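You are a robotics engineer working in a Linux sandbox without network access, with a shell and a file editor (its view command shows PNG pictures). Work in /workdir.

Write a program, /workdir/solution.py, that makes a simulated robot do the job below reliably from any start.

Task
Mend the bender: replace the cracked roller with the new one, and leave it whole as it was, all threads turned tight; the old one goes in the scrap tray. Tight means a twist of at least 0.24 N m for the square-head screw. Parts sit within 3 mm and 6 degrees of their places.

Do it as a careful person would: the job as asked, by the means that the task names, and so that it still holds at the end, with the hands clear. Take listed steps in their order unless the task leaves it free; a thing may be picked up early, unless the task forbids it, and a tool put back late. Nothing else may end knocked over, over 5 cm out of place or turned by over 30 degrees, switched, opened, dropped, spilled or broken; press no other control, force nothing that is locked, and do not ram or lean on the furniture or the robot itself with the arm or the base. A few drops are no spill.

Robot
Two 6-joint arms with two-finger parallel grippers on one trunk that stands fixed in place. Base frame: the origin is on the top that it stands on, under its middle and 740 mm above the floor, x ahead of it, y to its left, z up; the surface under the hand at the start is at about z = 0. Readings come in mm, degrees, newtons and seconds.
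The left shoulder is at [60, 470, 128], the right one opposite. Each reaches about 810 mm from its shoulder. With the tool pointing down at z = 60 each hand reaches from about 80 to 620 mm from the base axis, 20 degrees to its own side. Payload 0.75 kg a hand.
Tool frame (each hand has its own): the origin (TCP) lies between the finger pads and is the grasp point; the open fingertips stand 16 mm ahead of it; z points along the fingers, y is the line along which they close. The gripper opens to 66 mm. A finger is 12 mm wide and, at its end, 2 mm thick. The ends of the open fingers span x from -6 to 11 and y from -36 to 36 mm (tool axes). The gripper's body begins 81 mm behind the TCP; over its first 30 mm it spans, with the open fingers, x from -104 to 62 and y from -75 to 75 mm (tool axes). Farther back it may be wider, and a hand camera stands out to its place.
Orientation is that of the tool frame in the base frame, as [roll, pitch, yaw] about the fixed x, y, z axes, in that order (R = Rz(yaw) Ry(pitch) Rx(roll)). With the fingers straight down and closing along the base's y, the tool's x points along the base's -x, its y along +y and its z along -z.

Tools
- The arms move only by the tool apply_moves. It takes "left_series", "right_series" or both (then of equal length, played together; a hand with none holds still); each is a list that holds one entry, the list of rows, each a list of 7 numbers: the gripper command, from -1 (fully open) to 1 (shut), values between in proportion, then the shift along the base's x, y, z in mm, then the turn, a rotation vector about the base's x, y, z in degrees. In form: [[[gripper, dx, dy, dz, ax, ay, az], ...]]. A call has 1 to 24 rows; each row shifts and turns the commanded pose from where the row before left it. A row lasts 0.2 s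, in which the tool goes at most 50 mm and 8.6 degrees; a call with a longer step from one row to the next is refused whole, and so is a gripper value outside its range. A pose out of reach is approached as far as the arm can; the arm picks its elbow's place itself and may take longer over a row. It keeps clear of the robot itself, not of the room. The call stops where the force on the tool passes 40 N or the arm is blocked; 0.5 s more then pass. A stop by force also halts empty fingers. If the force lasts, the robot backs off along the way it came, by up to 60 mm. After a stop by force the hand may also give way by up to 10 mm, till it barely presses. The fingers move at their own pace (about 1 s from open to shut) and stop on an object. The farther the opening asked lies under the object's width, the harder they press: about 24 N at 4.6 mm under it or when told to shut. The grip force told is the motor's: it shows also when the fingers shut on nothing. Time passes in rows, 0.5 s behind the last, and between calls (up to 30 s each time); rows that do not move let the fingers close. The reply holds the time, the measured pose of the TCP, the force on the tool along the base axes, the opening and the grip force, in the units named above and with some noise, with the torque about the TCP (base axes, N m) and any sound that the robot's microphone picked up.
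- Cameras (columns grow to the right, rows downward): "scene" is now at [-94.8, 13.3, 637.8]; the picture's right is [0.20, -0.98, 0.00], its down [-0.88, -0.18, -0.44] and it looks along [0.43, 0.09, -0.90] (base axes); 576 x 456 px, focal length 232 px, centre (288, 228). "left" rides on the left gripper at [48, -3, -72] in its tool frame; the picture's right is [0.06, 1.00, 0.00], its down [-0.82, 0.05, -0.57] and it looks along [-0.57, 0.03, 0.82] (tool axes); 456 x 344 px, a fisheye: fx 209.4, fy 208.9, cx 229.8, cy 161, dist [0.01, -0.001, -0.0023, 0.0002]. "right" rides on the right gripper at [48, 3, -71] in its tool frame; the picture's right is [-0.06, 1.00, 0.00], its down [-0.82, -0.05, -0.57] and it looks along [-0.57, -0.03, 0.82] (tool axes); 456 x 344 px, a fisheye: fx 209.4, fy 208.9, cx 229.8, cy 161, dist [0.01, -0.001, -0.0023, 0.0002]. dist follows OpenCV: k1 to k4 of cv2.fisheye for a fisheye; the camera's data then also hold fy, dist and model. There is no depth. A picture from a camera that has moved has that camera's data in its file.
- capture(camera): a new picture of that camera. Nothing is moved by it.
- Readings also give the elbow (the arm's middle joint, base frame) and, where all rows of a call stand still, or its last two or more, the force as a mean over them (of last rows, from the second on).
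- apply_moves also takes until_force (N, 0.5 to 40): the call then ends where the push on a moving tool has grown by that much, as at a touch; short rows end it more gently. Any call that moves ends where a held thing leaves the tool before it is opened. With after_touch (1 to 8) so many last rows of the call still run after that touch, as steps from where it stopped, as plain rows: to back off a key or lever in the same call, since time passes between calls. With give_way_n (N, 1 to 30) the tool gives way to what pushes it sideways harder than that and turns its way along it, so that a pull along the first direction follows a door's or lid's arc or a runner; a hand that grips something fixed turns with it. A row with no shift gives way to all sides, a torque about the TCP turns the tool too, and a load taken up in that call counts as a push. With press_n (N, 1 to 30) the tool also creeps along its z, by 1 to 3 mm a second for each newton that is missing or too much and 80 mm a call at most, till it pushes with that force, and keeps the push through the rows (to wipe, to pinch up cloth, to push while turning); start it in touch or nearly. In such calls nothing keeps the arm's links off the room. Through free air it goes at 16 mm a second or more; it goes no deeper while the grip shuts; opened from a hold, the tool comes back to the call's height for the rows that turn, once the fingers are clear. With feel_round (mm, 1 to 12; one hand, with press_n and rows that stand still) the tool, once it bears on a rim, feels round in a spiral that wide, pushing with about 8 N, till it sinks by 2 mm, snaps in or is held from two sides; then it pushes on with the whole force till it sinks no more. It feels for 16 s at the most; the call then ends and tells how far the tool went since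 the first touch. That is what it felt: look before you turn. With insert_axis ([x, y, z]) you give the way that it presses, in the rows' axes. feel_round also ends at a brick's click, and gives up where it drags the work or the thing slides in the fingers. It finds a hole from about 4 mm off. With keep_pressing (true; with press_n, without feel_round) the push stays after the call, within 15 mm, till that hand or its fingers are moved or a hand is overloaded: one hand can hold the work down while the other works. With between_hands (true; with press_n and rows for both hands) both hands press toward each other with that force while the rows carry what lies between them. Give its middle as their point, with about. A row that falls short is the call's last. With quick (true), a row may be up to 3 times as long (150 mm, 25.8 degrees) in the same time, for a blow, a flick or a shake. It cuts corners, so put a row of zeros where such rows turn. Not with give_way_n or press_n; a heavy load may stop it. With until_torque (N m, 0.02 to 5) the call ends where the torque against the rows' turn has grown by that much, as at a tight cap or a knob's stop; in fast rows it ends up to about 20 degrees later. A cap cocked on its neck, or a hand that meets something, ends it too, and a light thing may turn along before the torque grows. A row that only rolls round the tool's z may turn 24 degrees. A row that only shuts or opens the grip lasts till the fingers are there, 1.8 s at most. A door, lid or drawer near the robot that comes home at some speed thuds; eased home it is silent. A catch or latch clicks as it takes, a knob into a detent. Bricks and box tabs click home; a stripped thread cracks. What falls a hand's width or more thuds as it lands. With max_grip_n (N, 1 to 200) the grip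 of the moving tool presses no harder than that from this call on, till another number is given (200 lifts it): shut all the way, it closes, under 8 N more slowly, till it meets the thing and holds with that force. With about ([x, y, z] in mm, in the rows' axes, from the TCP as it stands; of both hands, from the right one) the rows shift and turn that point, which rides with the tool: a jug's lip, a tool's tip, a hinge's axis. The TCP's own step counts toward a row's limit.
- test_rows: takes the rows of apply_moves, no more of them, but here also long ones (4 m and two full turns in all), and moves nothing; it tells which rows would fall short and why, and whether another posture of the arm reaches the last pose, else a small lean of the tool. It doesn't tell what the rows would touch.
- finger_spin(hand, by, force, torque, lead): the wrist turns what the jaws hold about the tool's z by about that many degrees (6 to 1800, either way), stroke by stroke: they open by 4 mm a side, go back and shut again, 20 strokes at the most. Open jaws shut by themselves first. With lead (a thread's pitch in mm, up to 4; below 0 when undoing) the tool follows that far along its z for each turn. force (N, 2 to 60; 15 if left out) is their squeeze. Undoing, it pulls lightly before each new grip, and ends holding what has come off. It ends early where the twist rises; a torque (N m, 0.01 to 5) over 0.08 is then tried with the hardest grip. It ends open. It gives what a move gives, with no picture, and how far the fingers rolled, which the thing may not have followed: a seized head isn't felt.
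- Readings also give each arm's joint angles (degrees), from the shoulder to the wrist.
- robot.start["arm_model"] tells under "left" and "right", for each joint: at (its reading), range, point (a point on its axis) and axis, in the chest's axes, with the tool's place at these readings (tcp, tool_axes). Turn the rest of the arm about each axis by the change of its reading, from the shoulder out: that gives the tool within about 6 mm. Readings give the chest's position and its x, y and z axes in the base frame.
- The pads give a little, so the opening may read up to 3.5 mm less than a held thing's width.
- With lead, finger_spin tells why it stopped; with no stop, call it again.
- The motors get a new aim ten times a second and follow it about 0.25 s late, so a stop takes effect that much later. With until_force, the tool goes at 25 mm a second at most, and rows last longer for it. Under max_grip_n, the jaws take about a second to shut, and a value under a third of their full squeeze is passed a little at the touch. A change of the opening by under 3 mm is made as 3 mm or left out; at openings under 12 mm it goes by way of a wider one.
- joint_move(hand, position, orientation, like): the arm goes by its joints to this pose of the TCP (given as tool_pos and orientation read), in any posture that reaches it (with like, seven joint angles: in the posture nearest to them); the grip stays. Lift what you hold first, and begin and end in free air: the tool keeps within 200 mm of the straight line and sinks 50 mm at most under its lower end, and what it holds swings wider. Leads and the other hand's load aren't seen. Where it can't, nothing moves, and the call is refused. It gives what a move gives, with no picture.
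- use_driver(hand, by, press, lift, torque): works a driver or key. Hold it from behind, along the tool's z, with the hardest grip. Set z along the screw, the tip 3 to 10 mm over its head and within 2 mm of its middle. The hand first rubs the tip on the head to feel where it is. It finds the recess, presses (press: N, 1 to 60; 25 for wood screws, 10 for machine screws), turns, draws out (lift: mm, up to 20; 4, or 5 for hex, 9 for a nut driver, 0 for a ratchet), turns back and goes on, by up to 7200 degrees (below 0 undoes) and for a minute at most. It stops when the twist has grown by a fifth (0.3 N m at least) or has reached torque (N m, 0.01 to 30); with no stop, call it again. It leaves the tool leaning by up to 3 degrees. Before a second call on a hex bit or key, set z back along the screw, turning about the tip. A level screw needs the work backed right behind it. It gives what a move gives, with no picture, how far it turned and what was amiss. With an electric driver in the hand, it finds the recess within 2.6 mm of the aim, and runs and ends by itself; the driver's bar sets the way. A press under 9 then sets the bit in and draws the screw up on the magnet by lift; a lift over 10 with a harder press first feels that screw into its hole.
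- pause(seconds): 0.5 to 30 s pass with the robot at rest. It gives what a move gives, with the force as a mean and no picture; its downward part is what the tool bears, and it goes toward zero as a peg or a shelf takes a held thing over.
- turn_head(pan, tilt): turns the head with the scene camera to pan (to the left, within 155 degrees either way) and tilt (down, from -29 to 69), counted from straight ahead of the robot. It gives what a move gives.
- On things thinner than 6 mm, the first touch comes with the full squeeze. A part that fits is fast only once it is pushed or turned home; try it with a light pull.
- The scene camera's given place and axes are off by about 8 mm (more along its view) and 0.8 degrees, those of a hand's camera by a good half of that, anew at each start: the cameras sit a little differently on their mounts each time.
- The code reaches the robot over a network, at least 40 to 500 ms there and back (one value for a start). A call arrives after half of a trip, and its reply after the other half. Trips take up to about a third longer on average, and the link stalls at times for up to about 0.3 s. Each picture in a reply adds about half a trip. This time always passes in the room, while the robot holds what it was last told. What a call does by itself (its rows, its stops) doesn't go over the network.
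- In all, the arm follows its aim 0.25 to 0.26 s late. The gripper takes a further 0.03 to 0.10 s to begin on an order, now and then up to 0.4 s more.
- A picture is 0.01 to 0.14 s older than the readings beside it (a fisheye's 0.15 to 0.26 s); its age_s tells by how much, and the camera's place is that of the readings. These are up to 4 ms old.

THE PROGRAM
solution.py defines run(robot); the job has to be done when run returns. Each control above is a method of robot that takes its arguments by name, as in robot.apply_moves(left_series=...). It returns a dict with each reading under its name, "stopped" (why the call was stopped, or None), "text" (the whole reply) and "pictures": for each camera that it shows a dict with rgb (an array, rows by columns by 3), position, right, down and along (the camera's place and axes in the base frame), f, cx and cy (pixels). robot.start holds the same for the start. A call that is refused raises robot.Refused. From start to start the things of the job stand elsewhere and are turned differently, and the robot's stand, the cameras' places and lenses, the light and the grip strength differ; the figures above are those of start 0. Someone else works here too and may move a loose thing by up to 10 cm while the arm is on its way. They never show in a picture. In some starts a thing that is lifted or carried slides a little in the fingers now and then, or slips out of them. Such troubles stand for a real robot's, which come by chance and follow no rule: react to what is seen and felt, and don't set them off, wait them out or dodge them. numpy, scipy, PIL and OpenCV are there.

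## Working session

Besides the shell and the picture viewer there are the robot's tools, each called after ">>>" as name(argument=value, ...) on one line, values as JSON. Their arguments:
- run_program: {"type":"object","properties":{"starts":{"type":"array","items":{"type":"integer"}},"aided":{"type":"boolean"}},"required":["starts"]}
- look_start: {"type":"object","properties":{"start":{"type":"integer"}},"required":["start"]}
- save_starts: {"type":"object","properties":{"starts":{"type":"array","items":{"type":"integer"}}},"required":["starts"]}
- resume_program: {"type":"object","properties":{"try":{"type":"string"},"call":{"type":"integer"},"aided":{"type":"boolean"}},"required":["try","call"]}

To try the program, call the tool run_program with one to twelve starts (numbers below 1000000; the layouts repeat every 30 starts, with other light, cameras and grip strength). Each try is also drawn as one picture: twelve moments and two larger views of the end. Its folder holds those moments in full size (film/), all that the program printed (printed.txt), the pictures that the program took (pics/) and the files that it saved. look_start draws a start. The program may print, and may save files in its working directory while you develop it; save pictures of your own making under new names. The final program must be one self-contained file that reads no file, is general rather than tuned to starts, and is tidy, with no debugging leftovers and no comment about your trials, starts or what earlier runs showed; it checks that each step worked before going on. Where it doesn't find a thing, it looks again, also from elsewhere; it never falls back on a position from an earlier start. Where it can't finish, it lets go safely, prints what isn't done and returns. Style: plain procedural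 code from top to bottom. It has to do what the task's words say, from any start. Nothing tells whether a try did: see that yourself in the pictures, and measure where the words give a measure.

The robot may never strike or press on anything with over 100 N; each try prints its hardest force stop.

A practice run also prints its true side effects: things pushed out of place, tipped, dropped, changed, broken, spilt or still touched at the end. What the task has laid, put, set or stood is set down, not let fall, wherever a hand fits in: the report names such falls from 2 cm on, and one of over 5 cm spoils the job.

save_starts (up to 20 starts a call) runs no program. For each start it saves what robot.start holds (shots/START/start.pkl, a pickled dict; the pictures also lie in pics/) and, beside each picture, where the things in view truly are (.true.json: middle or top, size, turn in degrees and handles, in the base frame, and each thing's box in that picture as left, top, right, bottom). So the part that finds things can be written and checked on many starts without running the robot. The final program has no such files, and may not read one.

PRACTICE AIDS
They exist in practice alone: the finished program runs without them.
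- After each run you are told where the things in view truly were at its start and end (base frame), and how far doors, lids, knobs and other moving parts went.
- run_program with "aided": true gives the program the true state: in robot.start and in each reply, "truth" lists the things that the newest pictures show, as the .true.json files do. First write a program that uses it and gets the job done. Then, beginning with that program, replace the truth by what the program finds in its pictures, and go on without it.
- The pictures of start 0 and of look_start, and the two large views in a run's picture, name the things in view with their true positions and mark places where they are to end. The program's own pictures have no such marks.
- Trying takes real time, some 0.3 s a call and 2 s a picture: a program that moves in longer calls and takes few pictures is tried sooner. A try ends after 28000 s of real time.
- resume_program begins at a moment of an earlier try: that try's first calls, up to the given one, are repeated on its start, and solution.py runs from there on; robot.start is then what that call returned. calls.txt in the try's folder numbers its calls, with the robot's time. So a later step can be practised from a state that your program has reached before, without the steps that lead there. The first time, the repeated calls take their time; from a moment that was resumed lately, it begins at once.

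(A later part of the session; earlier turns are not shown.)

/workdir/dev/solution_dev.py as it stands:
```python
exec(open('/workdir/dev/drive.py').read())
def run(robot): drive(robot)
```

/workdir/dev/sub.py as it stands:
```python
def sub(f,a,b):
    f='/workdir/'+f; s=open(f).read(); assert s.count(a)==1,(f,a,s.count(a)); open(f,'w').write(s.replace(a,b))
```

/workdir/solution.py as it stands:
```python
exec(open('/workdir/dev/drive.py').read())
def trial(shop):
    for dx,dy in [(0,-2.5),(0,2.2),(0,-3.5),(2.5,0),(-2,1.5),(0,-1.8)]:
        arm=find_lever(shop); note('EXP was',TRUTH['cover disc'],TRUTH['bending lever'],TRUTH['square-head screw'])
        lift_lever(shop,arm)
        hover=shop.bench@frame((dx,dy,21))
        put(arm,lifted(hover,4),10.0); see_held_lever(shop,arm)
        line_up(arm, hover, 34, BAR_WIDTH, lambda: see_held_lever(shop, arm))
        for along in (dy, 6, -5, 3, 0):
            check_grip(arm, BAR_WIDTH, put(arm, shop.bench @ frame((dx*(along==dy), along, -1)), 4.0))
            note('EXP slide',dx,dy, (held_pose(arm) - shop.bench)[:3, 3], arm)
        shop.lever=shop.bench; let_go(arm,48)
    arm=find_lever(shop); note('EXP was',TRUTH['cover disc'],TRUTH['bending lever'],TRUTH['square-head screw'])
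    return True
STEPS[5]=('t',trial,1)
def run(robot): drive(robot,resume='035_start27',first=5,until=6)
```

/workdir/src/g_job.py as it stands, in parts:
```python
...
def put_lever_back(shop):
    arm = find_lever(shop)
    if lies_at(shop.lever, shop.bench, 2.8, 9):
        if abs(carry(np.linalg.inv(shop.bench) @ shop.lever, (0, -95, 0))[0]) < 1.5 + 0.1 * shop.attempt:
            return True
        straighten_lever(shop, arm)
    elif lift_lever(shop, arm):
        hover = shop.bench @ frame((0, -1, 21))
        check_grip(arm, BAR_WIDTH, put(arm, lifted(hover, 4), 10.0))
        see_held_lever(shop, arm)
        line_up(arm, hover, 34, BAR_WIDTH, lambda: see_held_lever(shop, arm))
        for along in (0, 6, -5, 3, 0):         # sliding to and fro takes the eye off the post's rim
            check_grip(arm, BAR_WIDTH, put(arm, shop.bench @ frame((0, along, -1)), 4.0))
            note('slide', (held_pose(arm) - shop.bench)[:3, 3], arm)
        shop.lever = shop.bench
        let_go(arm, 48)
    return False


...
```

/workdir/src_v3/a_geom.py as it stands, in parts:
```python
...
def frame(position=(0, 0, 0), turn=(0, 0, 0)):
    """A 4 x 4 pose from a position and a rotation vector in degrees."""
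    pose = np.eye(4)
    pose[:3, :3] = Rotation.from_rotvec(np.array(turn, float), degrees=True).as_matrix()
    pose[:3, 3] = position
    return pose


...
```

```bash
cd /workdir && grep "EXP\|TROU\|STOP" runs/036_start27/log.txt | cut -c1-150
```

```text
#222 358s EXP was [323.0, 82.0, 49.0] yaw -117.0 tilt 1 [277.0, -2.0, 32.0] yaw -119.0 tilt 1 [323.0, 82.0, 53.0] yaw -26.0 tilt 1
#251 396s EXP slide 0 -2.5 [-0.3 -3.5  3.7] [left [259.8  25.1  56.5] z[-0.1 -2.5] h-90 F[ 1. -1. 12.] M0.01 w21.7]
#252 398s EXP slide 0 -2.5 [ 0.2 -0.3  2.9] [left [258.9  29.2  56.7] z[ 0.2 -3.4] h-91 F[  6. -14.  -4.] M-0.08 w21.7]
#253 399s EXP slide 0 -2.5 [ 0.2 -3.9  3.7] [left [260.2  24.8  56.6] z[ 0.  -2.6] h-90 F[-2.  8. -2.] M-0.04 w21.7]
#254 400s EXP slide 0 -2.5 [ 0.2 -0.6  2.1] [left [259.6  28.5  55.5] z[ 0.1 -3. ] h-91 F[ 4. -9. -2.] M0.05 w21.7]
#255 401s EXP slide 0 -2.5 [0.4 0.1 3. ] [left [260.   28.8  55.9] z[ 0.  -2.6] h-90 F[-3.  8. -2.] M-0.05 w21.7]
#267 420s EXP was [255.0, 95.0, 51.0] yaw -90.0 tilt 0 [255.0, 0.0, 32.0] yaw -90.0 tilt 0 [255.0, 95.0, 60.0] yaw 3.0 tilt 0
#286 444s EXP slide 0 2.2 [ 0.1 -0.4  3.9] [left [259.6  28.4  58.7] z[-0.   1.3] h-91 F[-0.  0.  1.] M-0.01 w21.7]
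#287 446s EXP slide 0 2.2 [ 0.4  0.  -0.4] [left [259.4  29.1  54.7] z[0.1 1.1] h-91 F[  4. -11.   5.] M0.02 w21.7]
#288 447s EXP slide 0 2.2 [0.4 0.2 1.8] [left [260.3  27.8  55.3] z[-0.3  2.6] h-91 F[-5. 16. -1.] M-0.05 w21.7]
#289 448s EXP slide 0 2.2 [ 0.   0.6 -0.2] [left [259.3  29.3  54.5] z[-0.1  1.5] h-91 F[ 4. -9. -3.] M-0.02 w21.7]
#290 449s EXP slide 0 2.2 [-0.1  0.5  0.5] [left [259.7  28.9  54.8] z[-0.2  1.8] h-91 F[-4.  8. -4.] M-0.06 w21.7]
#303 469s EXP was [255.0, 94.0, 51.0] yaw -90.0 tilt 0 [254.0, 0.0, 32.0] yaw -90.0 tilt 0 [255.0, 95.0, 60.0] yaw 3.0 tilt 0
#323 495s EXP slide 0 -3.5 [ 0.2 -4.   6.1] [left [259.8  26.7  58.7] z[0.1 2.1] h-91 F[-0.  0. 10.] M-0.02 w21.7]
#324 496s EXP slide 0 -3.5 [ 0.5 -1.   3.6] [left [259.5  30.8  57.4] z[0.3 0.8] h-91 F[  5. -16.  -2.] M-0.11 w21.7]
#325 497s EXP slide 0 -3.5 [ 0.4 -1.2  4.9] [left [260.3  29.6  57.6] z[-0.1  1.9] h-91 F[-5. 12.  2.] M-0.07 w21.7]
#326 499s EXP slide 0 -3.5 [ 0.2 -0.   0.1] [left [260.1  31.   52.9] z[0.  1.8] h-91 F[ 2. -9.  5.] M-0.04 w21.7]
#327 500s EXP slide 0 -3.5 [ 0.2 -0.   0.1] [left [260.1  31.   52.9] z[0.  1.8] h-91 F[-2.  4. -4.] M0.00 w21.7]
#338 518s EXP was [254.0, 96.0, 51.0] yaw -89.0 tilt 0 [254.0, 0.0, 32.0] yaw -90.0 tilt 0 [255.0, 95.0, 60.0] yaw 4.0 tilt 0
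#358 542s EXP slide 2.5 0 [ 1.2 -2.1  5.3] [left [261.8  28.7  58.1] z[-0.5  2.2] h-90 F[-1.  0. 10.] M0.15 w21.7]
#359 544s EXP slide 2.5 0 [ 1.  -1.1  2.1] [left [259.8  30.3  55.7] z[0.3 1.5] h-91 F[  4. -16.  -9.] M-0.02 w22.0]
#360 545s EXP slide 2.5 0 [ 0.7 -1.2  2.6] [left [260.1  29.2  55.1] z[0.1 2.6] h-91 F[-5. 14.  1.] M-0.12 w21.7]
#361 546s EXP slide 2.5 0 [ 0.3 -0.5  0.2] [left [259.8  30.1  52.9] z[0.1 2.4] h-91 F[ 4. -9.  1.] M0.00 w21.7]
#362 547s EXP slide 2.5 0 [ 0.7 -0.1  0.7] [left [260.1  30.4  53.2] z[-0.1  2.6] h-91 F[-4.  7. -3.] M-0.04 w21.7]
#374 566s EXP was [254.0, 95.0, 51.0] yaw -88.0 tilt 0 [255.0, 0.0, 32.0] yaw -90.0 tilt 0 [255.0, 95.0, 60.0] yaw 5.0 tilt 0
#390 587s EXP slide -2 1.5 [-1.3 -0.6  4.7] [left [258.5  29.5  58.7] z[-0.3 -1.2] h-90 F[ 1. -0.  3.] M-0.06 w21.7]
#391 588s EXP slide -2 1.5 [ 0.6 -0.9  0. ] [left [259.6  29.6  54.4] z[-0.2 -1.7] h-91 F[  4. -12.   2.] M-0.09 w21.7]
#392 590s EXP slide -2 1.5 [ 0.4 -0.7  2.1] [left [260.4  28.6  55.1] z[-0.6 -0.3] h-90 F[-3. 13. -2.] M-0.12 w21.7]
#393 591s EXP slide -2 1.5 [ 0.5 -0.1 -1.2] [left [259.9  29.9  52.7] z[-0.4 -1.1] h-91 F[  5. -13.  -5.] M-0.10 w21.7]
#394 592s EXP slide -2 1.5 [ 0.2 -0.2 -0.2] [left [259.8  29.9  53.7] z[-0.4 -1.1] h-90 F[ 0.  2. -7.] M-0.10 w21.7]
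#406 611s EXP was [255.0, 95.0, 51.0] yaw -91.0 tilt 0 [255.0, 0.0, 32.0] yaw -90.0 tilt 0 [255.0, 95.0, 60.0] yaw 3.0 tilt 0
#429 640s EXP slide 0 -1.8 [ 0.3 -2.3  5.9] [left [259.9  27.5  57.8] z[-0.   3.5] h-90 F[ 1.  1. 14.] M-0.05 w21.7]
#430 641s EXP slide 0 -1.8 [ 0.4 -0.9  2.5] [left [259.6  30.2  56.1] z[0. 2.] h-91 F[  4. -13.  -3.] M-0.08 w21.7]
#431 642s EXP slide 0 -1.8 [ 0.6 -0.4  4.1] [left [260.5  29.2  55.8] z[-0.2  3.7] h-90 F[-5. 16.  2.] M-0.09 w21.7]
#432 643s EXP slide 0 -1.8 [ 0.6 -0.1 -0.4] [left [259.7  30.3  52.3] z[0.2 2.8] h-91 F[  4. -12.  -1.] M-0.03 w21.7]
#433 644s EXP slide 0 -1.8 [0.3 0.5 0.8] [left [259.8  30.5  52.9] z[-0.   3.3] h-91 F[-3.  6. -3.] M-0.10 w21.7]
#445 663s EXP was [254.0, 96.0, 51.0] yaw -91.0 tilt 0 [254.0, 0.0, 32.0] yaw -90.0 tilt 0 [255.0, 95.0, 60.0] yaw 4.0 tilt 0
```

```bash
cd /workdir && python3 - <<'E'
exec(open('dev/sub.py').read())
sub('src/g_job.py',"hover = shop.bench @ frame((0, -1, 21))","hover = shop.bench @ frame((0, -0.5, 21))")
E
cp dev/solution_dev.py solution.py
cat > dev/brief.sh <<'E'
#!/bin/bash
# usage: brief.sh runprefix -> one line a try
for d in /workdir/runs/$1_*; do f=$d/log.txt
echo "$(basename $d) lev $(grep -c 'lever match' $f) mouth $(grep -c mouth $f) down $(grep -c 'down \[' $f) flats $(grep -c flats $f) in $(grep -c ' in [0-9]' $f) | $(grep SNAP $f | awk '{printf "%s ",$2}')"
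grep "TROUBLE\|NOT DONE\|STOP" $f | grep -v "torque grew" | sed 's/stopped in row/row/; s/; the commanded.*//' | cut -c1-190 | sed 's/^/     /'
done
E
chmod +x dev/brief.sh
```

```text
(no output)
```

>>> run_program(starts=[30,31,32,33,34,35,36,37,38,39,40,41], aided=true)

```text
start 30: the program ran to its end; ended at 544 s after 311 calls; force stops 0; side effects: none; picture: runs/037_start30/film.png
truly, at the start (base frame, mm): new roller middle [196.0, -192.0, 11.0], turned 172.0 degrees; bending lever middle [305.0, -50.0, 32.0], turned -90.0 degrees; cover disc middle [305.0, 45.0, 51.0], turned -90.0 degrees; square-head screw middle [305.0, 45.0, 55.0], turned -90.0 degrees; cracked roller middle [305.0, 45.0, 23.0], turned -90.0 degrees; bender scrap top [226.0, 261.0, 4.0], turned -97.0 degrees; box key middle [345.0, -283.0, 63.0], turned -74.0 degrees; scrap tray middle [226.0, 261.0, 18.0], turned -97.0 degrees; key stand middle [345.0, -283.0, 14.0], turned -74.0 degrees; leaflet middle [609.0, -73.0, 133.0], turned -105.0 degrees
truly, at the end (base frame, mm): new roller middle [305.0, 45.0, 23.0], turned 97.0 degrees; bending lever middle [305.0, -50.0, 32.0], turned -90.0 degrees; cover disc middle [305.0, 46.0, 51.0], turned -91.0 degrees; square-head screw middle [305.0, 45.0, 55.0], turned -31.0 degrees; cracked roller middle [231.0, 255.0, 15.0], turned -110.0 degrees; bender scrap top [226.0, 261.0, 4.0], turned -97.0 degrees; box key middle [345.0, -283.0, 63.0], turned -74.0 degrees; scrap tray middle [226.0, 261.0, 18.0], turned -97.0 degrees; key stand middle [345.0, -283.0, 14.0], turned -74.0 degrees
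The screw was twisted with 0.46 N m.

start 31: the program ran to its end; ended at 600 s after 339 calls; force stops 0; side effects: none; picture: runs/037_start31/film.png
truly, at the start (base frame, mm): new roller middle [112.0, -249.0, 11.0], turned -48.0 degrees; bending lever middle [205.0, -50.0, 32.0], turned -90.0 degrees; cover disc middle [205.0, 45.0, 51.0], turned -90.0 degrees; square-head screw middle [205.0, 45.0, 55.0], turned -90.0 degrees; cracked roller middle [205.0, 45.0, 23.0], turned -90.0 degrees; bender scrap top [140.0, 223.0, 4.0], turned -69.0 degrees; box key middle [224.0, -287.0, 63.0], turned -71.0 degrees; leaflet middle [502.0, 55.0, 133.0], turned -87.0 degrees; scrap tray middle [140.0, 223.0, 18.0], turned -69.0 degrees; key stand middle [224.0, -287.0, 14.0], turned -71.0 degrees
truly, at the end (base frame, mm): new roller middle [205.0, 45.0, 23.0], turned -49.0 degrees; bending lever middle [204.0, -50.0, 32.0], turned -90.0 degrees; cover disc middle [205.0, 46.0, 51.0], turned -91.0 degrees; square-head screw middle [205.0, 45.0, 55.0], turned -16.0 degrees; cracked roller middle [142.0, 229.0, 15.0], turned -85.0 degrees; bender scrap top [140.0, 223.0, 4.0], turned -69.0 degrees; box key middle [224.0, -287.0, 63.0], turned -71.0 degrees; key stand middle [224.0, -287.0, 14.0], turned -71.0 degrees; scrap tray middle [140.0, 223.0, 18.0], turned -69.0 degrees
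The screw was twisted with 0.44 N m.

start 32: the program ran to its end; ended at 576 s after 353 calls; force stops 0; side effects: none; picture: runs/037_start32/film.png
truly, at the start (base frame, mm): new roller middle [204.0, -268.0, 11.0], turned 157.0 degrees; bending lever middle [205.0, 50.0, 32.0], turned -90.0 degrees; cover disc middle [205.0, 145.0, 51.0], turned -90.0 degrees; square-head screw middle [205.0, 145.0, 55.0], turned -90.0 degrees; cracked roller middle [205.0, 145.0, 23.0], turned -90.0 degrees; bender scrap top [306.0, 385.0, 4.0], turned -113.0 degrees; box key middle [194.0, -130.0, 63.0], turned -85.0 degrees; key stand middle [194.0, -130.0, 14.0], turned -85.0 degrees; leaflet middle [521.0, -30.0, 133.0], turned -95.0 degrees; scrap tray middle [306.0, 385.0, 18.0], turned -113.0 degrees
truly, at the end (base frame, mm): new roller middle [205.0, 145.0, 23.0], turned 33.0 degrees; bending lever middle [204.0, 50.0, 32.0], turned -90.0 degrees; cover disc middle [205.0, 144.0, 51.0], turned -90.0 degrees; square-head screw middle [205.0, 145.0, 55.0], turned -25.0 degrees; cracked roller middle [308.0, 378.0, 15.0], turned 140.0 degrees; bender scrap top [306.0, 385.0, 4.0], turned -113.0 degrees; scrap tray middle [306.0, 385.0, 18.0], turned -113.0 degrees; box key middle [194.0, -130.0, 63.0], turned -85.0 degrees; key stand middle [194.0, -130.0, 14.0], turned -85.0 degrees; reinforcing bar middle [245.0, -774.0, 17.0], turned -90.0 degrees
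The screw was twisted with 0.39 N m.

start 33: the program ran to its end; ended at 657 s after 341 calls; force stops 0; side effects: none; picture: runs/037_start33/film.png
truly, at the start (base frame, mm): new roller middle [400.0, -41.0, 11.0], turned 175.0 degrees; bending lever middle [305.0, 0.0, 32.0], turned -90.0 degrees; cover disc middle [305.0, 95.0, 51.0], turned -90.0 degrees; square-head screw middle [305.0, 95.0, 55.0], turned -90.0 degrees; cracked roller middle [305.0, 95.0, 23.0], turned -90.0 degrees; bender scrap top [417.0, 273.0, 4.0], turned -63.0 degrees; scrap tray middle [417.0, 273.0, 18.0], turned -63.0 degrees; box key middle [346.0, -268.0, 63.0], turned -100.0 degrees; key stand middle [346.0, -268.0, 14.0], turned -100.0 degrees; leaflet middle [636.0, 24.0, 133.0], turned -85.0 degrees
truly, at the end (base frame, mm): new roller middle [305.0, 95.0, 23.0], turned 44.0 degrees; bending lever middle [305.0, -1.0, 32.0], turned -90.0 degrees; cover disc middle [305.0, 94.0, 51.0], turned -90.0 degrees; square-head screw middle [305.0, 95.0, 55.0], turned -29.0 degrees; cracked roller middle [430.0, 267.0, 15.0], turned 145.0 degrees; bender scrap top [417.0, 273.0, 4.0], turned -63.0 degrees; box key middle [346.0, -268.0, 63.0], turned -100.0 degrees; key stand middle [346.0, -268.0, 14.0], turned -100.0 degrees; scrap tray middle [417.0, 273.0, 18.0], turned -63.0 degrees
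The screw was twisted with 0.44 N m.

start 34: the program ran to its end; ended at 599 s after 349 calls; force stops 0; side effects: none; picture: runs/037_start34/film.png
truly, at the start (base frame, mm): new roller middle [436.0, -82.0, 11.0], turned 44.0 degrees; bending lever middle [305.0, -50.0, 32.0], turned -90.0 degrees; cover disc middle [305.0, 45.0, 51.0], turned -90.0 degrees; square-head screw middle [305.0, 45.0, 55.0], turned -90.0 degrees; cracked roller middle [305.0, 45.0, 23.0], turned -90.0 degrees; bender scrap top [271.0, 241.0, 4.0], turned -106.0 degrees; box key middle [311.0, -250.0, 63.0], turned -85.0 degrees; key stand middle [311.0, -250.0, 14.0], turned -85.0 degrees; scrap tray middle [271.0, 241.0, 18.0], turned -106.0 degrees; leaflet middle [625.0, -45.0, 133.0], turned -98.0 degrees
truly, at the end (base frame, mm): new roller middle [305.0, 45.0, 23.0], turned 29.0 degrees; bending lever middle [306.0, -50.0, 32.0], turned -90.0 degrees; cover disc middle [305.0, 46.0, 51.0], turned -90.0 degrees; square-head screw middle [305.0, 45.0, 55.0], turned -15.0 degrees; cracked roller middle [277.0, 239.0, 15.0], turned -105.0 degrees; bender scrap top [271.0, 241.0, 4.0], turned -106.0 degrees; box key middle [311.0, -250.0, 63.0], turned -85.0 degrees; scrap tray middle [271.0, 241.0, 18.0], turned -106.0 degrees; key stand middle [311.0, -250.0, 14.0], turned -85.0 degrees
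Setback: the right jaws stand at 0.0 mm instead of 49.8 mm.
The screw was twisted with 0.46 N m.

start 35: the program ran to its end; ended at 530 s after 317 calls; force stops 0; side effects: none; picture: runs/037_start35/film.png
truly, at the start (base frame, mm): new roller middle [317.0, 40.0, 11.0], turned 141.0 degrees; bending lever middle [205.0, -50.0, 32.0], turned -90.0 degrees; cover disc middle [205.0, 45.0, 51.0], turned -90.0 degrees; square-head screw middle [205.0, 45.0, 55.0], turned -90.0 degrees; cracked roller middle [205.0, 45.0, 23.0], turned -90.0 degrees; bender scrap top [321.0, 252.0, 4.0], turned -96.0 degrees; box key middle [321.0, -145.0, 63.0], turned -101.0 degrees; key stand middle [321.0, -145.0, 14.0], turned -101.0 degrees; leaflet middle [554.0, 18.0, 133.0], turned -95.0 degrees; scrap tray middle [321.0, 252.0, 18.0], turned -96.0 degrees
truly, at the end (base frame, mm): new roller middle [205.0, 45.0, 23.0], turned -84.0 degrees; bending lever middle [205.0, -50.0, 32.0], turned -90.0 degrees; cover disc middle [204.0, 46.0, 51.0], turned -83.0 degrees; square-head screw middle [205.0, 45.0, 55.0], turned 6.0 degrees; cracked roller middle [331.0, 252.0, 15.0], turned 145.0 degrees; bender scrap top [321.0, 252.0, 4.0], turned -96.0 degrees; scrap tray middle [321.0, 252.0, 18.0], turned -96.0 degrees; box key middle [321.0, -145.0, 63.0], turned -101.0 degrees; key stand middle [321.0, -145.0, 14.0], turned -101.0 degrees
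The screw was twisted with 0.45 N m.

start 36: the program ran to its end; ended at 498 s after 325 calls; force stops 0; side effects: none; picture: runs/037_start36/film.png
truly, at the start (base frame, mm): new roller middle [66.0, -100.0, 11.0], turned -13.0 degrees; bending lever middle [305.0, -50.0, 32.0], turned -90.0 degrees; cover disc middle [305.0, 45.0, 51.0], turned -90.0 degrees; square-head screw middle [305.0, 45.0, 55.0], turned -90.0 degrees; cracked roller middle [305.0, 45.0, 23.0], turned -90.0 degrees; bender scrap top [433.0, 220.0, 4.0], turned -100.0 degrees; scrap tray middle [433.0, 220.0, 18.0], turned -100.0 degrees; box key middle [266.0, -319.0, 63.0], turned -113.0 degrees; key stand middle [266.0, -319.0, 14.0], turned -113.0 degrees; leaflet middle [631.0, -122.0, 133.0], turned -79.0 degrees
truly, at the end (base frame, mm): new roller middle [305.0, 45.0, 23.0], turned -104.0 degrees; bending lever middle [304.0, -51.0, 32.0], turned -90.0 degrees; cover disc middle [304.0, 46.0, 51.0], turned -90.0 degrees; square-head screw middle [305.0, 45.0, 55.0], turned -16.0 degrees; cracked roller middle [440.0, 213.0, 15.0], turned 140.0 degrees; bender scrap top [433.0, 220.0, 4.0], turned -100.0 degrees; box key middle [266.0, -319.0, 63.0], turned -113.0 degrees; key stand middle [266.0, -319.0, 14.0], turned -113.0 degrees; scrap tray middle [433.0, 220.0, 18.0], turned -100.0 degrees
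Setback: the right hand does not reach [ 66. -98. 407.].
The screw was twisted with 0.47 N m.

start 37: the program ran to its end; ended at 460 s after 301 calls; force stops 0; side effects: none; picture: runs/037_start37/film.png
truly, at the start (base frame, mm): new roller middle [134.0, -153.0, 11.0], turned -30.0 degrees; bending lever middle [255.0, -100.0, 32.0], turned -90.0 degrees; cover disc middle [255.0, -5.0, 51.0], turned -90.0 degrees; square-head screw middle [255.0, -5.0, 55.0], turned -90.0 degrees; cracked roller middle [255.0, -5.0, 23.0], turned -90.0 degrees; bender scrap top [243.0, 266.0, 4.0], turned -75.0 degrees; box key middle [275.0, -282.0, 63.0], turned -119.0 degrees; key stand middle [275.0, -282.0, 14.0], turned -119.0 degrees; leaflet middle [519.0, 47.0, 133.0], turned -97.0 degrees; scrap tray middle [243.0, 266.0, 18.0], turned -75.0 degrees
truly, at the end (base frame, mm): new roller middle [255.0, -5.0, 23.0], turned -90.0 degrees; bending lever middle [254.0, -101.0, 32.0], turned -90.0 degrees; cover disc middle [254.0, -6.0, 51.0], turned -90.0 degrees; square-head screw middle [255.0, -5.0, 55.0], turned -16.0 degrees; cracked roller middle [256.0, 276.0, 15.0], turned -90.0 degrees; bender scrap top [243.0, 266.0, 4.0], turned -75.0 degrees; box key middle [275.0, -282.0, 63.0], turned -119.0 degrees; key stand middle [275.0, -282.0, 14.0], turned -119.0 degrees; scrap tray middle [243.0, 266.0, 18.0], turned -75.0 degrees
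The screw was twisted with 0.45 N m.

start 38: the program ran to its end; ended at 449 s after 293 calls; force stops 0; side effects: none; picture: runs/037_start38/film.png
truly, at the start (base frame, mm): new roller middle [55.0, -95.0, 11.0], turned -7.0 degrees; bending lever middle [255.0, -100.0, 32.0], turned -90.0 degrees; cover disc middle [255.0, -5.0, 51.0], turned -90.0 degrees; square-head screw middle [255.0, -5.0, 55.0], turned -90.0 degrees; cracked roller middle [255.0, -5.0, 23.0], turned -90.0 degrees; bender scrap top [245.0, 243.0, 4.0], turned -74.0 degrees; leaflet middle [502.0, 13.0, 133.0], turned -104.0 degrees; box key middle [403.0, -321.0, 63.0], turned -58.0 degrees; scrap tray middle [245.0, 243.0, 18.0], turned -74.0 degrees; key stand middle [403.0, -321.0, 14.0], turned -58.0 degrees
truly, at the end (base frame, mm): new roller middle [255.0, -5.0, 23.0], turned 52.0 degrees; bending lever middle [254.0, -100.0, 32.0], turned -90.0 degrees; cover disc middle [254.0, -5.0, 51.0], turned -86.0 degrees; square-head screw middle [255.0, -5.0, 55.0], turned -22.0 degrees; cracked roller middle [259.0, 250.0, 15.0], turned -91.0 degrees; bender scrap top [245.0, 243.0, 4.0], turned -74.0 degrees; box key middle [403.0, -321.0, 63.0], turned -58.0 degrees; scrap tray middle [245.0, 243.0, 18.0], turned -74.0 degrees; key stand middle [403.0, -321.0, 14.0], turned -58.0 degrees
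The screw was twisted with 0.49 N m.

start 39: the program ran to its end; ended at 578 s after 356 calls; force stops 0; side effects: none; picture: runs/037_start39/film.png
truly, at the start (base frame, mm): new roller middle [135.0, -165.0, 11.0], turned 180.0 degrees; bending lever middle [305.0, -50.0, 32.0], turned -90.0 degrees; cover disc middle [305.0, 45.0, 51.0], turned -90.0 degrees; square-head screw middle [305.0, 45.0, 55.0], turned -90.0 degrees; cracked roller middle [305.0, 45.0, 23.0], turned -90.0 degrees; bender scrap top [306.0, 317.0, 4.0], turned -82.0 degrees; scrap tray middle [306.0, 317.0, 18.0], turned -82.0 degrees; box key middle [290.0, -339.0, 63.0], turned -79.0 degrees; leaflet middle [608.0, -158.0, 133.0], turned -102.0 degrees; key stand middle [290.0, -339.0, 14.0], turned -79.0 degrees
truly, at the end (base frame, mm): new roller middle [305.0, 45.0, 23.0], turned 145.0 degrees; bending lever middle [305.0, -50.0, 32.0], turned -90.0 degrees; cover disc middle [306.0, 45.0, 51.0], turned -90.0 degrees; square-head screw middle [305.0, 45.0, 55.0], turned -12.0 degrees; cracked roller middle [314.0, 322.0, 15.0], turned -95.0 degrees; bender scrap top [306.0, 317.0, 4.0], turned -82.0 degrees; box key middle [290.0, -339.0, 63.0], turned -79.0 degrees; key stand middle [290.0, -339.0, 14.0], turned -79.0 degrees; scrap tray middle [306.0, 317.0, 18.0], turned -82.0 degrees
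The screw was twisted with 0.46 N m.

start 40: the program ran to its end; ended at 514 s after 305 calls; force stops 0; side effects: none; picture: runs/037_start40/film.png
truly, at the start (base frame, mm): new roller middle [175.0, -208.0, 11.0], turned 84.0 degrees; bending lever middle [255.0, -50.0, 32.0], turned -90.0 degrees; cover disc middle [255.0, 45.0, 51.0], turned -90.0 degrees; square-head screw middle [255.0, 45.0, 55.0], turned -90.0 degrees; cracked roller middle [255.0, 45.0, 23.0], turned -90.0 degrees; bender scrap top [345.0, 264.0, 4.0], turned -55.0 degrees; box key middle [405.0, -187.0, 63.0], turned -81.0 degrees; key stand middle [405.0, -187.0, 14.0], turned -81.0 degrees; scrap tray middle [345.0, 264.0, 18.0], turned -55.0 degrees; leaflet middle [600.0, 52.0, 133.0], turned -88.0 degrees
truly, at the end (base frame, mm): new roller middle [255.0, 45.0, 23.0], turned 158.0 degrees; bending lever middle [254.0, -50.0, 32.0], turned -90.0 degrees; cover disc middle [254.0, 45.0, 51.0], turned -91.0 degrees; square-head screw middle [255.0, 45.0, 55.0], turned -34.0 degrees; cracked roller middle [355.0, 265.0, 15.0], turned 140.0 degrees; bender scrap top [345.0, 264.0, 4.0], turned -55.0 degrees; scrap tray middle [345.0, 264.0, 18.0], turned -55.0 degrees; box key middle [405.0, -187.0, 63.0], turned -81.0 degrees; key stand middle [405.0, -187.0, 14.0], turned -81.0 degrees
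The screw was twisted with 0.53 N m.

start 41: the program ran to its end; ended at 551 s after 346 calls; force stops 0; side effects: none; picture: runs/037_start41/film.png
truly, at the start (base frame, mm): new roller middle [96.0, -48.0, 11.0], turned -133.0 degrees; bending lever middle [305.0, 50.0, 32.0], turned -90.0 degrees; cover disc middle [305.0, 145.0, 51.0], turned -90.0 degrees; square-head screw middle [305.0, 145.0, 55.0], turned -90.0 degrees; cracked roller middle [305.0, 145.0, 23.0], turned -90.0 degrees; bender scrap top [384.0, 388.0, 4.0], turned -111.0 degrees; scrap tray middle [384.0, 388.0, 18.0], turned -111.0 degrees; box key middle [377.0, -157.0, 63.0], turned -80.0 degrees; reinforcing bar middle [345.0, -774.0, 17.0], turned -90.0 degrees; key stand middle [377.0, -157.0, 14.0], turned -80.0 degrees; bar rack middle [345.0, -795.0, 10.0], turned -90.0 degrees; reinforcing bar middle [345.0, -816.0, 17.0], turned -90.0 degrees
truly, at the end (base frame, mm): new roller middle [305.0, 145.0, 23.0], turned -86.0 degrees; bending lever middle [305.0, 50.0, 32.0], turned -90.0 degrees; cover disc middle [305.0, 145.0, 51.0], turned -90.0 degrees; square-head screw middle [305.0, 145.0, 55.0], turned -26.0 degrees; cracked roller middle [395.0, 398.0, 15.0], turned 145.0 degrees; bender scrap top [384.0, 388.0, 4.0], turned -111.0 degrees; scrap tray middle [384.0, 388.0, 18.0], turned -111.0 degrees; box key middle [377.0, -157.0, 63.0], turned -80.0 degrees; key stand middle [377.0, -157.0, 14.0], turned -80.0 degrees
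The screw was twisted with 0.39 N m.
```

```bash
cd /workdir && dev/brief.sh 037
```

```text
037_start30 lev 4 mouth 1 down 1 flats 3 in 6 | 0s 30s 136s 199s 247s 295s 368s 505s 
037_start31 lev 4 mouth 1 down 1 flats 3 in 6 | 0s 29s 141s 199s 251s 306s 377s 560s 
037_start32 lev 4 mouth 1 down 2 flats 3 in 6 | 0s 28s 124s 178s 228s 331s 391s 526s 
037_start33 lev 4 mouth 1 down 2 flats 3 in 6 | 0s 33s 145s 206s 269s 386s 468s 624s 
037_start34 lev 4 mouth 1 down 1 flats 3 in 6 | 0s 29s 130s 190s 238s 348s 421s 557s 
     #167 283s STOP apply_moves row 7 (right hand): the held thing left the tool
     #167 283s TROUBLE the right jaws stand at 0.0 mm instead of 49.8 mm ['fit_new_roller:544', 'carry_roller:447', 'check_grip:17']
037_start35 lev 4 mouth 1 down 1 flats 3 in 6 | 0s 27s 129s 181s 228s 279s 348s 499s 
037_start36 lev 4 mouth 1 down 1 flats 3 in 6 | 0s 25s 118s 172s 220s 297s 356s 470s 
     #155 239s TROUBLE the right hand does not reach [ 66. -98. 407.] ['fit_new_roller:544', 'carry_roller:444', 'go:149', 'way_through:143']
     #156 241s STOP apply_moves row 2 (right hand): the force on the tool changed by as much as was asked
037_start37 lev 4 mouth 1 down 1 flats 3 in 6 | 0s 25s 119s 174s 218s 260s 317s 432s 
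037_start38 lev 4 mouth 1 down 1 flats 3 in 6 | 0s 26s 115s 167s 207s 250s 308s 421s 
037_start39 lev 4 mouth 1 down 2 flats 3 in 6 | 0s 28s 134s 192s 240s 324s 404s 542s 
037_start40 lev 4 mouth 1 down 1 flats 3 in 6 | 0s 27s 129s 191s 241s 288s 354s 482s 
037_start41 lev 4 mouth 1 down 1 flats 3 in 6 | 0s 25s 130s 178s 225s 284s 352s 522s 
```

```bash
cd /workdir && sed -n '/SNAP 6/,$p' runs/037_start35/log.txt | sed 's/stopped in row/row/; s/; the commanded.*//' | cut -c1-130; sed -n '/SNAP 4/,/SNAP 5/p' runs/037_start36/log.txt | grep -v "spot\|hover\|slide"| cut -c1-130 | head -12
```

```text
#222 348s SNAP 6
#227 357s  see disc [ 2.5 -5.9 -0. ] 0.44 0.79 err [ 0.5 -0.9 -0.5] tilt 0.0/0 screw [ 0.  1. 10.] 0
#235 370s disc [left [209.3  48.8  65.9] z[-0.1  0.5] h-157 F[-2.  2.  0.] M0.01 w36.2]
#242 380s  see disc [-0.5  0.4 -0. ] 0.49 0.75 err [ 0.5 -0.6 -0.5] tilt 0.0/0 screw [ 1. -1.  9.] 0
#253 394s flats [left [206.9  46.9  82.5] z[-0.   0.1] h-179 F[ 2. -4. -0.] M0.04 w11.0]
#263 411s flats [left [206.9  47.4  82.1] z[ 0.1 -0. ] h-89 F[ 2. -3.  1.] M0.03 w10.9]
#265 418s in 0 [left [204.1  44.8  80.9] z[ 0.1 -1. ] h1 F[-1. -3.  4.] M0.04 w11.0] None
#270 434s in 270 [left [204.   44.7  80.1] z[-0.2 -0.7] h1 F[ 0. -5.  1.] M0.02 w10.9] None
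#275 449s in 540 [left [204.5  44.9  80.8] z[ 0.1 -0.6] h1 F[ 1. -6.  0.] M0.05 w10.9] None
#280 465s in 810 [left [203.5  44.4  80.2] z[-0.3 -0.6] h1 F[ 0. -6. -0.] M-0.01 w10.9] None
#286 483s in 1080 [left [203.8  44.5  78.1] z[-0.4 -0.5] h1 F[-1. -4.  0.] M0.05 w10.9] None
#292 496s STOP apply_moves row 7 (left hand): the torque grew by the amount asked
#292 496s in 1350 [left [209.5  45.8  77.8] z[ 0.3 -0.4] h-158 F[-0.  0. -0.] M-0.17 w10.9] row 7 (left hand): the torque grew by 
#294 499s SNAP 7
#307 517s flats [ 0. -1.  2.] [left [206.6  45.1  75.8] z[0.1 0. ] h112 F[ 2. -3. -0.] M-0.04 w10.9]
#308 518s tight [left [206.5  45.1  75.8] z[0.1 0. ] h108 F[ 1. -3.  0.] M0.21 w10.9]
#309 519s tight [left [206.3  45.   75.8] z[0.2 0. ] h105 F[-0. -3.  0.] M0.27 w10.9]
#310 520s tight [left [206.2  45.   75.8] z[ 0.1 -0. ] h101 F[ 1. -2.  1.] M0.31 w10.9]
#311 520s tight [left [206.1  45.   75.8] z[ 0.1 -0. ] h97 F[ 1. -1.  1.] M0.36 w11.0]
#312 521s tight [left [205.9  45.1  75.6] z[ 0.  -0.1] h94 F[ 0. -2.  1.] M0.45 w11.0]
#317 530s END
#138 220s SNAP 4
#146 228s  see new [-239.7 -145.4   -1.6] 0.85 0.92 err [-0.6 -0.3 -1.6] tilt 0.5/0
#149 231s  see new [-239.6 -145.9    1.8] 0.80 0.98 err [-0.7 -0.7  1.8] tilt 1.0/0
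#155 239s  see new [-241.7 -146.4    2.4] 0.59 0.81 err [-0.8 -1.2  2.4] tilt 0.9/0
#155 239s TROUBLE the right hand does not reach [ 66. -98. 407.] ['fit_new_roller:544', 'carry_roller:444', 'go:149', 'way_through
#156 241s STOP apply_moves stopped in row 2 (right hand): the force on the tool changed by as much as was asked; the commanded pos
#170 258s  see new [-241.8 -147.5   -0.9] 0.89 0.99 err [-0.6 -1.3 -0.9] tilt 1.6/0
#174 262s  see new [-241.2 -147.     1. ] 0.82 0.97 err [-0.4 -1.   1. ] tilt 0.9/0
#180 270s  see new [-241.9 -147.8    2.2] 0.59 0.89 err [-0.1 -1.6  2.2] tilt 1.1/0
#184 278s look n 117 jump [-0.5  3.  -0.7]
#184 278s  see new [ 0.   0.6 58.7] 0.65 0.89 err [ 0.6 -0.2  0.7] tilt 2.4/1
#187 281s  see new [-0.9 -2.3 49.7] 0.70 0.78 err [-0.2 -0.   0.7] tilt 2.1/2
```

```bash
cd /workdir && wc -l src/*.py && cat src/e_room.py
```

```text
   78 src/a_geom.py
  227 src/b_arm.py
  211 src/c_see.py
  158 src/d_find.py
   85 src/e_room.py
  116 src/f_look.py
  587 src/g_job.py
 1462 total
# ---------------------------------------------------------------- room for the hands

def block(pose, half_x, half_y, radius, top):
    """Something that stands on the table: a rounded rectangle and its height."""
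    return frame(pose[:3, 3] * (1, 1, 0), (0, 0, heading_of(pose))), np.array([half_x, half_y]), radius, top


def obstacles(shop, without=()):
    bench, lever = shop.bench, shop.lever
    things = {
        "pole": [block(frame(), 0, 0, 22, 900), block(frame(), 0, 0, 50, 25)],
        "plate": [block(bench @ frame((0, -50, 0)), 65, 130, 0, PLATE_TOP - 5), block(bench @ frame((0, -120, 0)), 25, 7, 0, 34),
                  block(bench @ frame((-46, 62, 0)), 8, 18, 0, 42)],
        "post": [block(bench, 0, 0, 10, POST_TOP)],
        "lever": [block(lever @ frame((0, -106, 0)), 0, 106, 11, 51), block(lever, 0, 0, 22, 56), block(lever, 0, 0, 12, 76)],
        "tray": [block(shop.tray @ frame((x, y, 0)), 73 * (x == 0), 58 * (y == 0), 3, 35)
                 for x, y in ((73, 0), (-73, 0), (0, 58), (0, -58))],
        "key": [] if shop.key is None else [block(shop.key, 0, 0, 40, 28), block(shop.key, 32, 0, 16, 118)]}
    things.update({age: [block(pose, 0, 0, 25, pose[2, 3] + 22)] for age, pose in shop.rollers.items()})
    return [part for name, parts in things.items() if name not in without for part in parts]


def hand_points(width):
    """Points on the outside of the fingers, the rail and both cameras, in the tool's axes."""
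    fingers = [(x, side * (width / 2 + y), z) for side in (-1, 1)
               for xs, ys, z in (((-2, 8), (2,), TIP), ((-13, 14), (4, 16), -15), ((-25, 20), (8, 30), -45))
               for x in xs for y in ys]
    rail = [(x, y, -81) for x in (-28, 28) for y in range(-75, 76, 25)]
    cameras = [(x, y, -81) for x in (-104, -78, -52) for y in (-25, 0, 25)] + [(62, 0, -60), (48, -14, -60), (48, 14, -60)]
    return np.array(fingers + rail + cameras, float)


def gaps_to(points, thing):
    pose, half, radius, _ = thing
    return np.linalg.norm(np.maximum(np.abs(carry(np.linalg.inv(pose), points)[..., :2]) - half, 0), axis=-1) - radius


def elbow_room(points, things):
    """The least sideways gap between these points and the things that reach up to them."""
    return min(np.where(points[:, 2] < thing[3] + 5, gaps_to(points, thing), 99).min() for thing in things)


def best_pose(shop, arms, poses, things):
    """Of these tool poses the one with the most room, and the arm for it; None if there is no room."""
    options = []
    for arm in arms:
        for pose in poses:
            joints = posture(arm, pose)
            if joints is not None and posture(arm, lifted(pose, 110 - pose[2, 3])) is not None:
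                points = carry(pose, hand_points(OPENING))
                room = elbow_room(points, things)
                far_out = max(0.0, points[:, 0].max() - shop.bench[0, 3] - 130)
                if room > 2:
                    options.append((min(room, 25) - 0.02 * abs(joints[5]) - 0.1 * far_out + 0.1 * min(joints[2], 60), arm, pose))
    return max(options, key=lambda option: option[0])[1:] if options else None


def rises_needed(poses, points, things):
    """How far each tool pose has to be raised for these points to pass over the things."""
    placed = np.einsum("nij,mj->nmi", poses[:, :3, :3], points) + poses[:, None, :3, 3]
    rises = np.zeros(len(poses))
    for thing in things:
        rises = np.maximum(rises, np.where(gaps_to(placed, thing) < 20, thing[3] + 13 - placed[..., 2], 0).max(1))
    return np.maximum(rises, PLATE_TOP + 8 - placed[..., 2].min(1))


def low_way(arm, end, points, things):
    """Tool poses to just over the end, round the tall things and close over the low ones."""
    start = tool_pose(arm)
    count = 4 + int(max(level_gap(start, end) / 16, abs(sweep_turn(arm, start, end)) / 6))
    poses = sweep(arm, start, end, np.zeros((count, 3)))
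    first, last = start[:3, 3].copy(), end[:3, 3].copy()
    first[2] = last[2] = min(first[2], last[2])
    parts, options = np.linspace(0, 1, count)[:, None], []
    for bow in [(x, y, 0) for x in range(-160, 161, 40) for y in range(-160, 161, 40)]:
        poses[:, :3, 3] = first + (last - first) * parts + np.sin(np.pi * parts) * bow
        rises = maximum_filter1d(rises_needed(poses, points, things), 3)
        rises = (rises - 14.0 * np.abs(np.arange(count) - np.arange(count)[:, None])).max(1)
        places = poses[:, :3, 3] + rises[:, None] * UP
        lengths = np.linalg.norm(np.diff(places, axis=0), axis=1)
        reach = np.linalg.norm((places - arm.points[1])[:, :2], axis=1) + 0.4 * np.maximum(places[:, 2] - 110, 0)
        strays = (reach > max(565, reach[0], reach[-1])) | (reach < 190) | (places[:, 0] > max(400, first[0], last[0]))
        options.append((lengths @ (1 + rises[1:] / 25) + 1e4 * strays.sum(), places))
    poses[:, :3, 3] = min(options, key=lambda option: option[0])[1]
    return list(poses)
```

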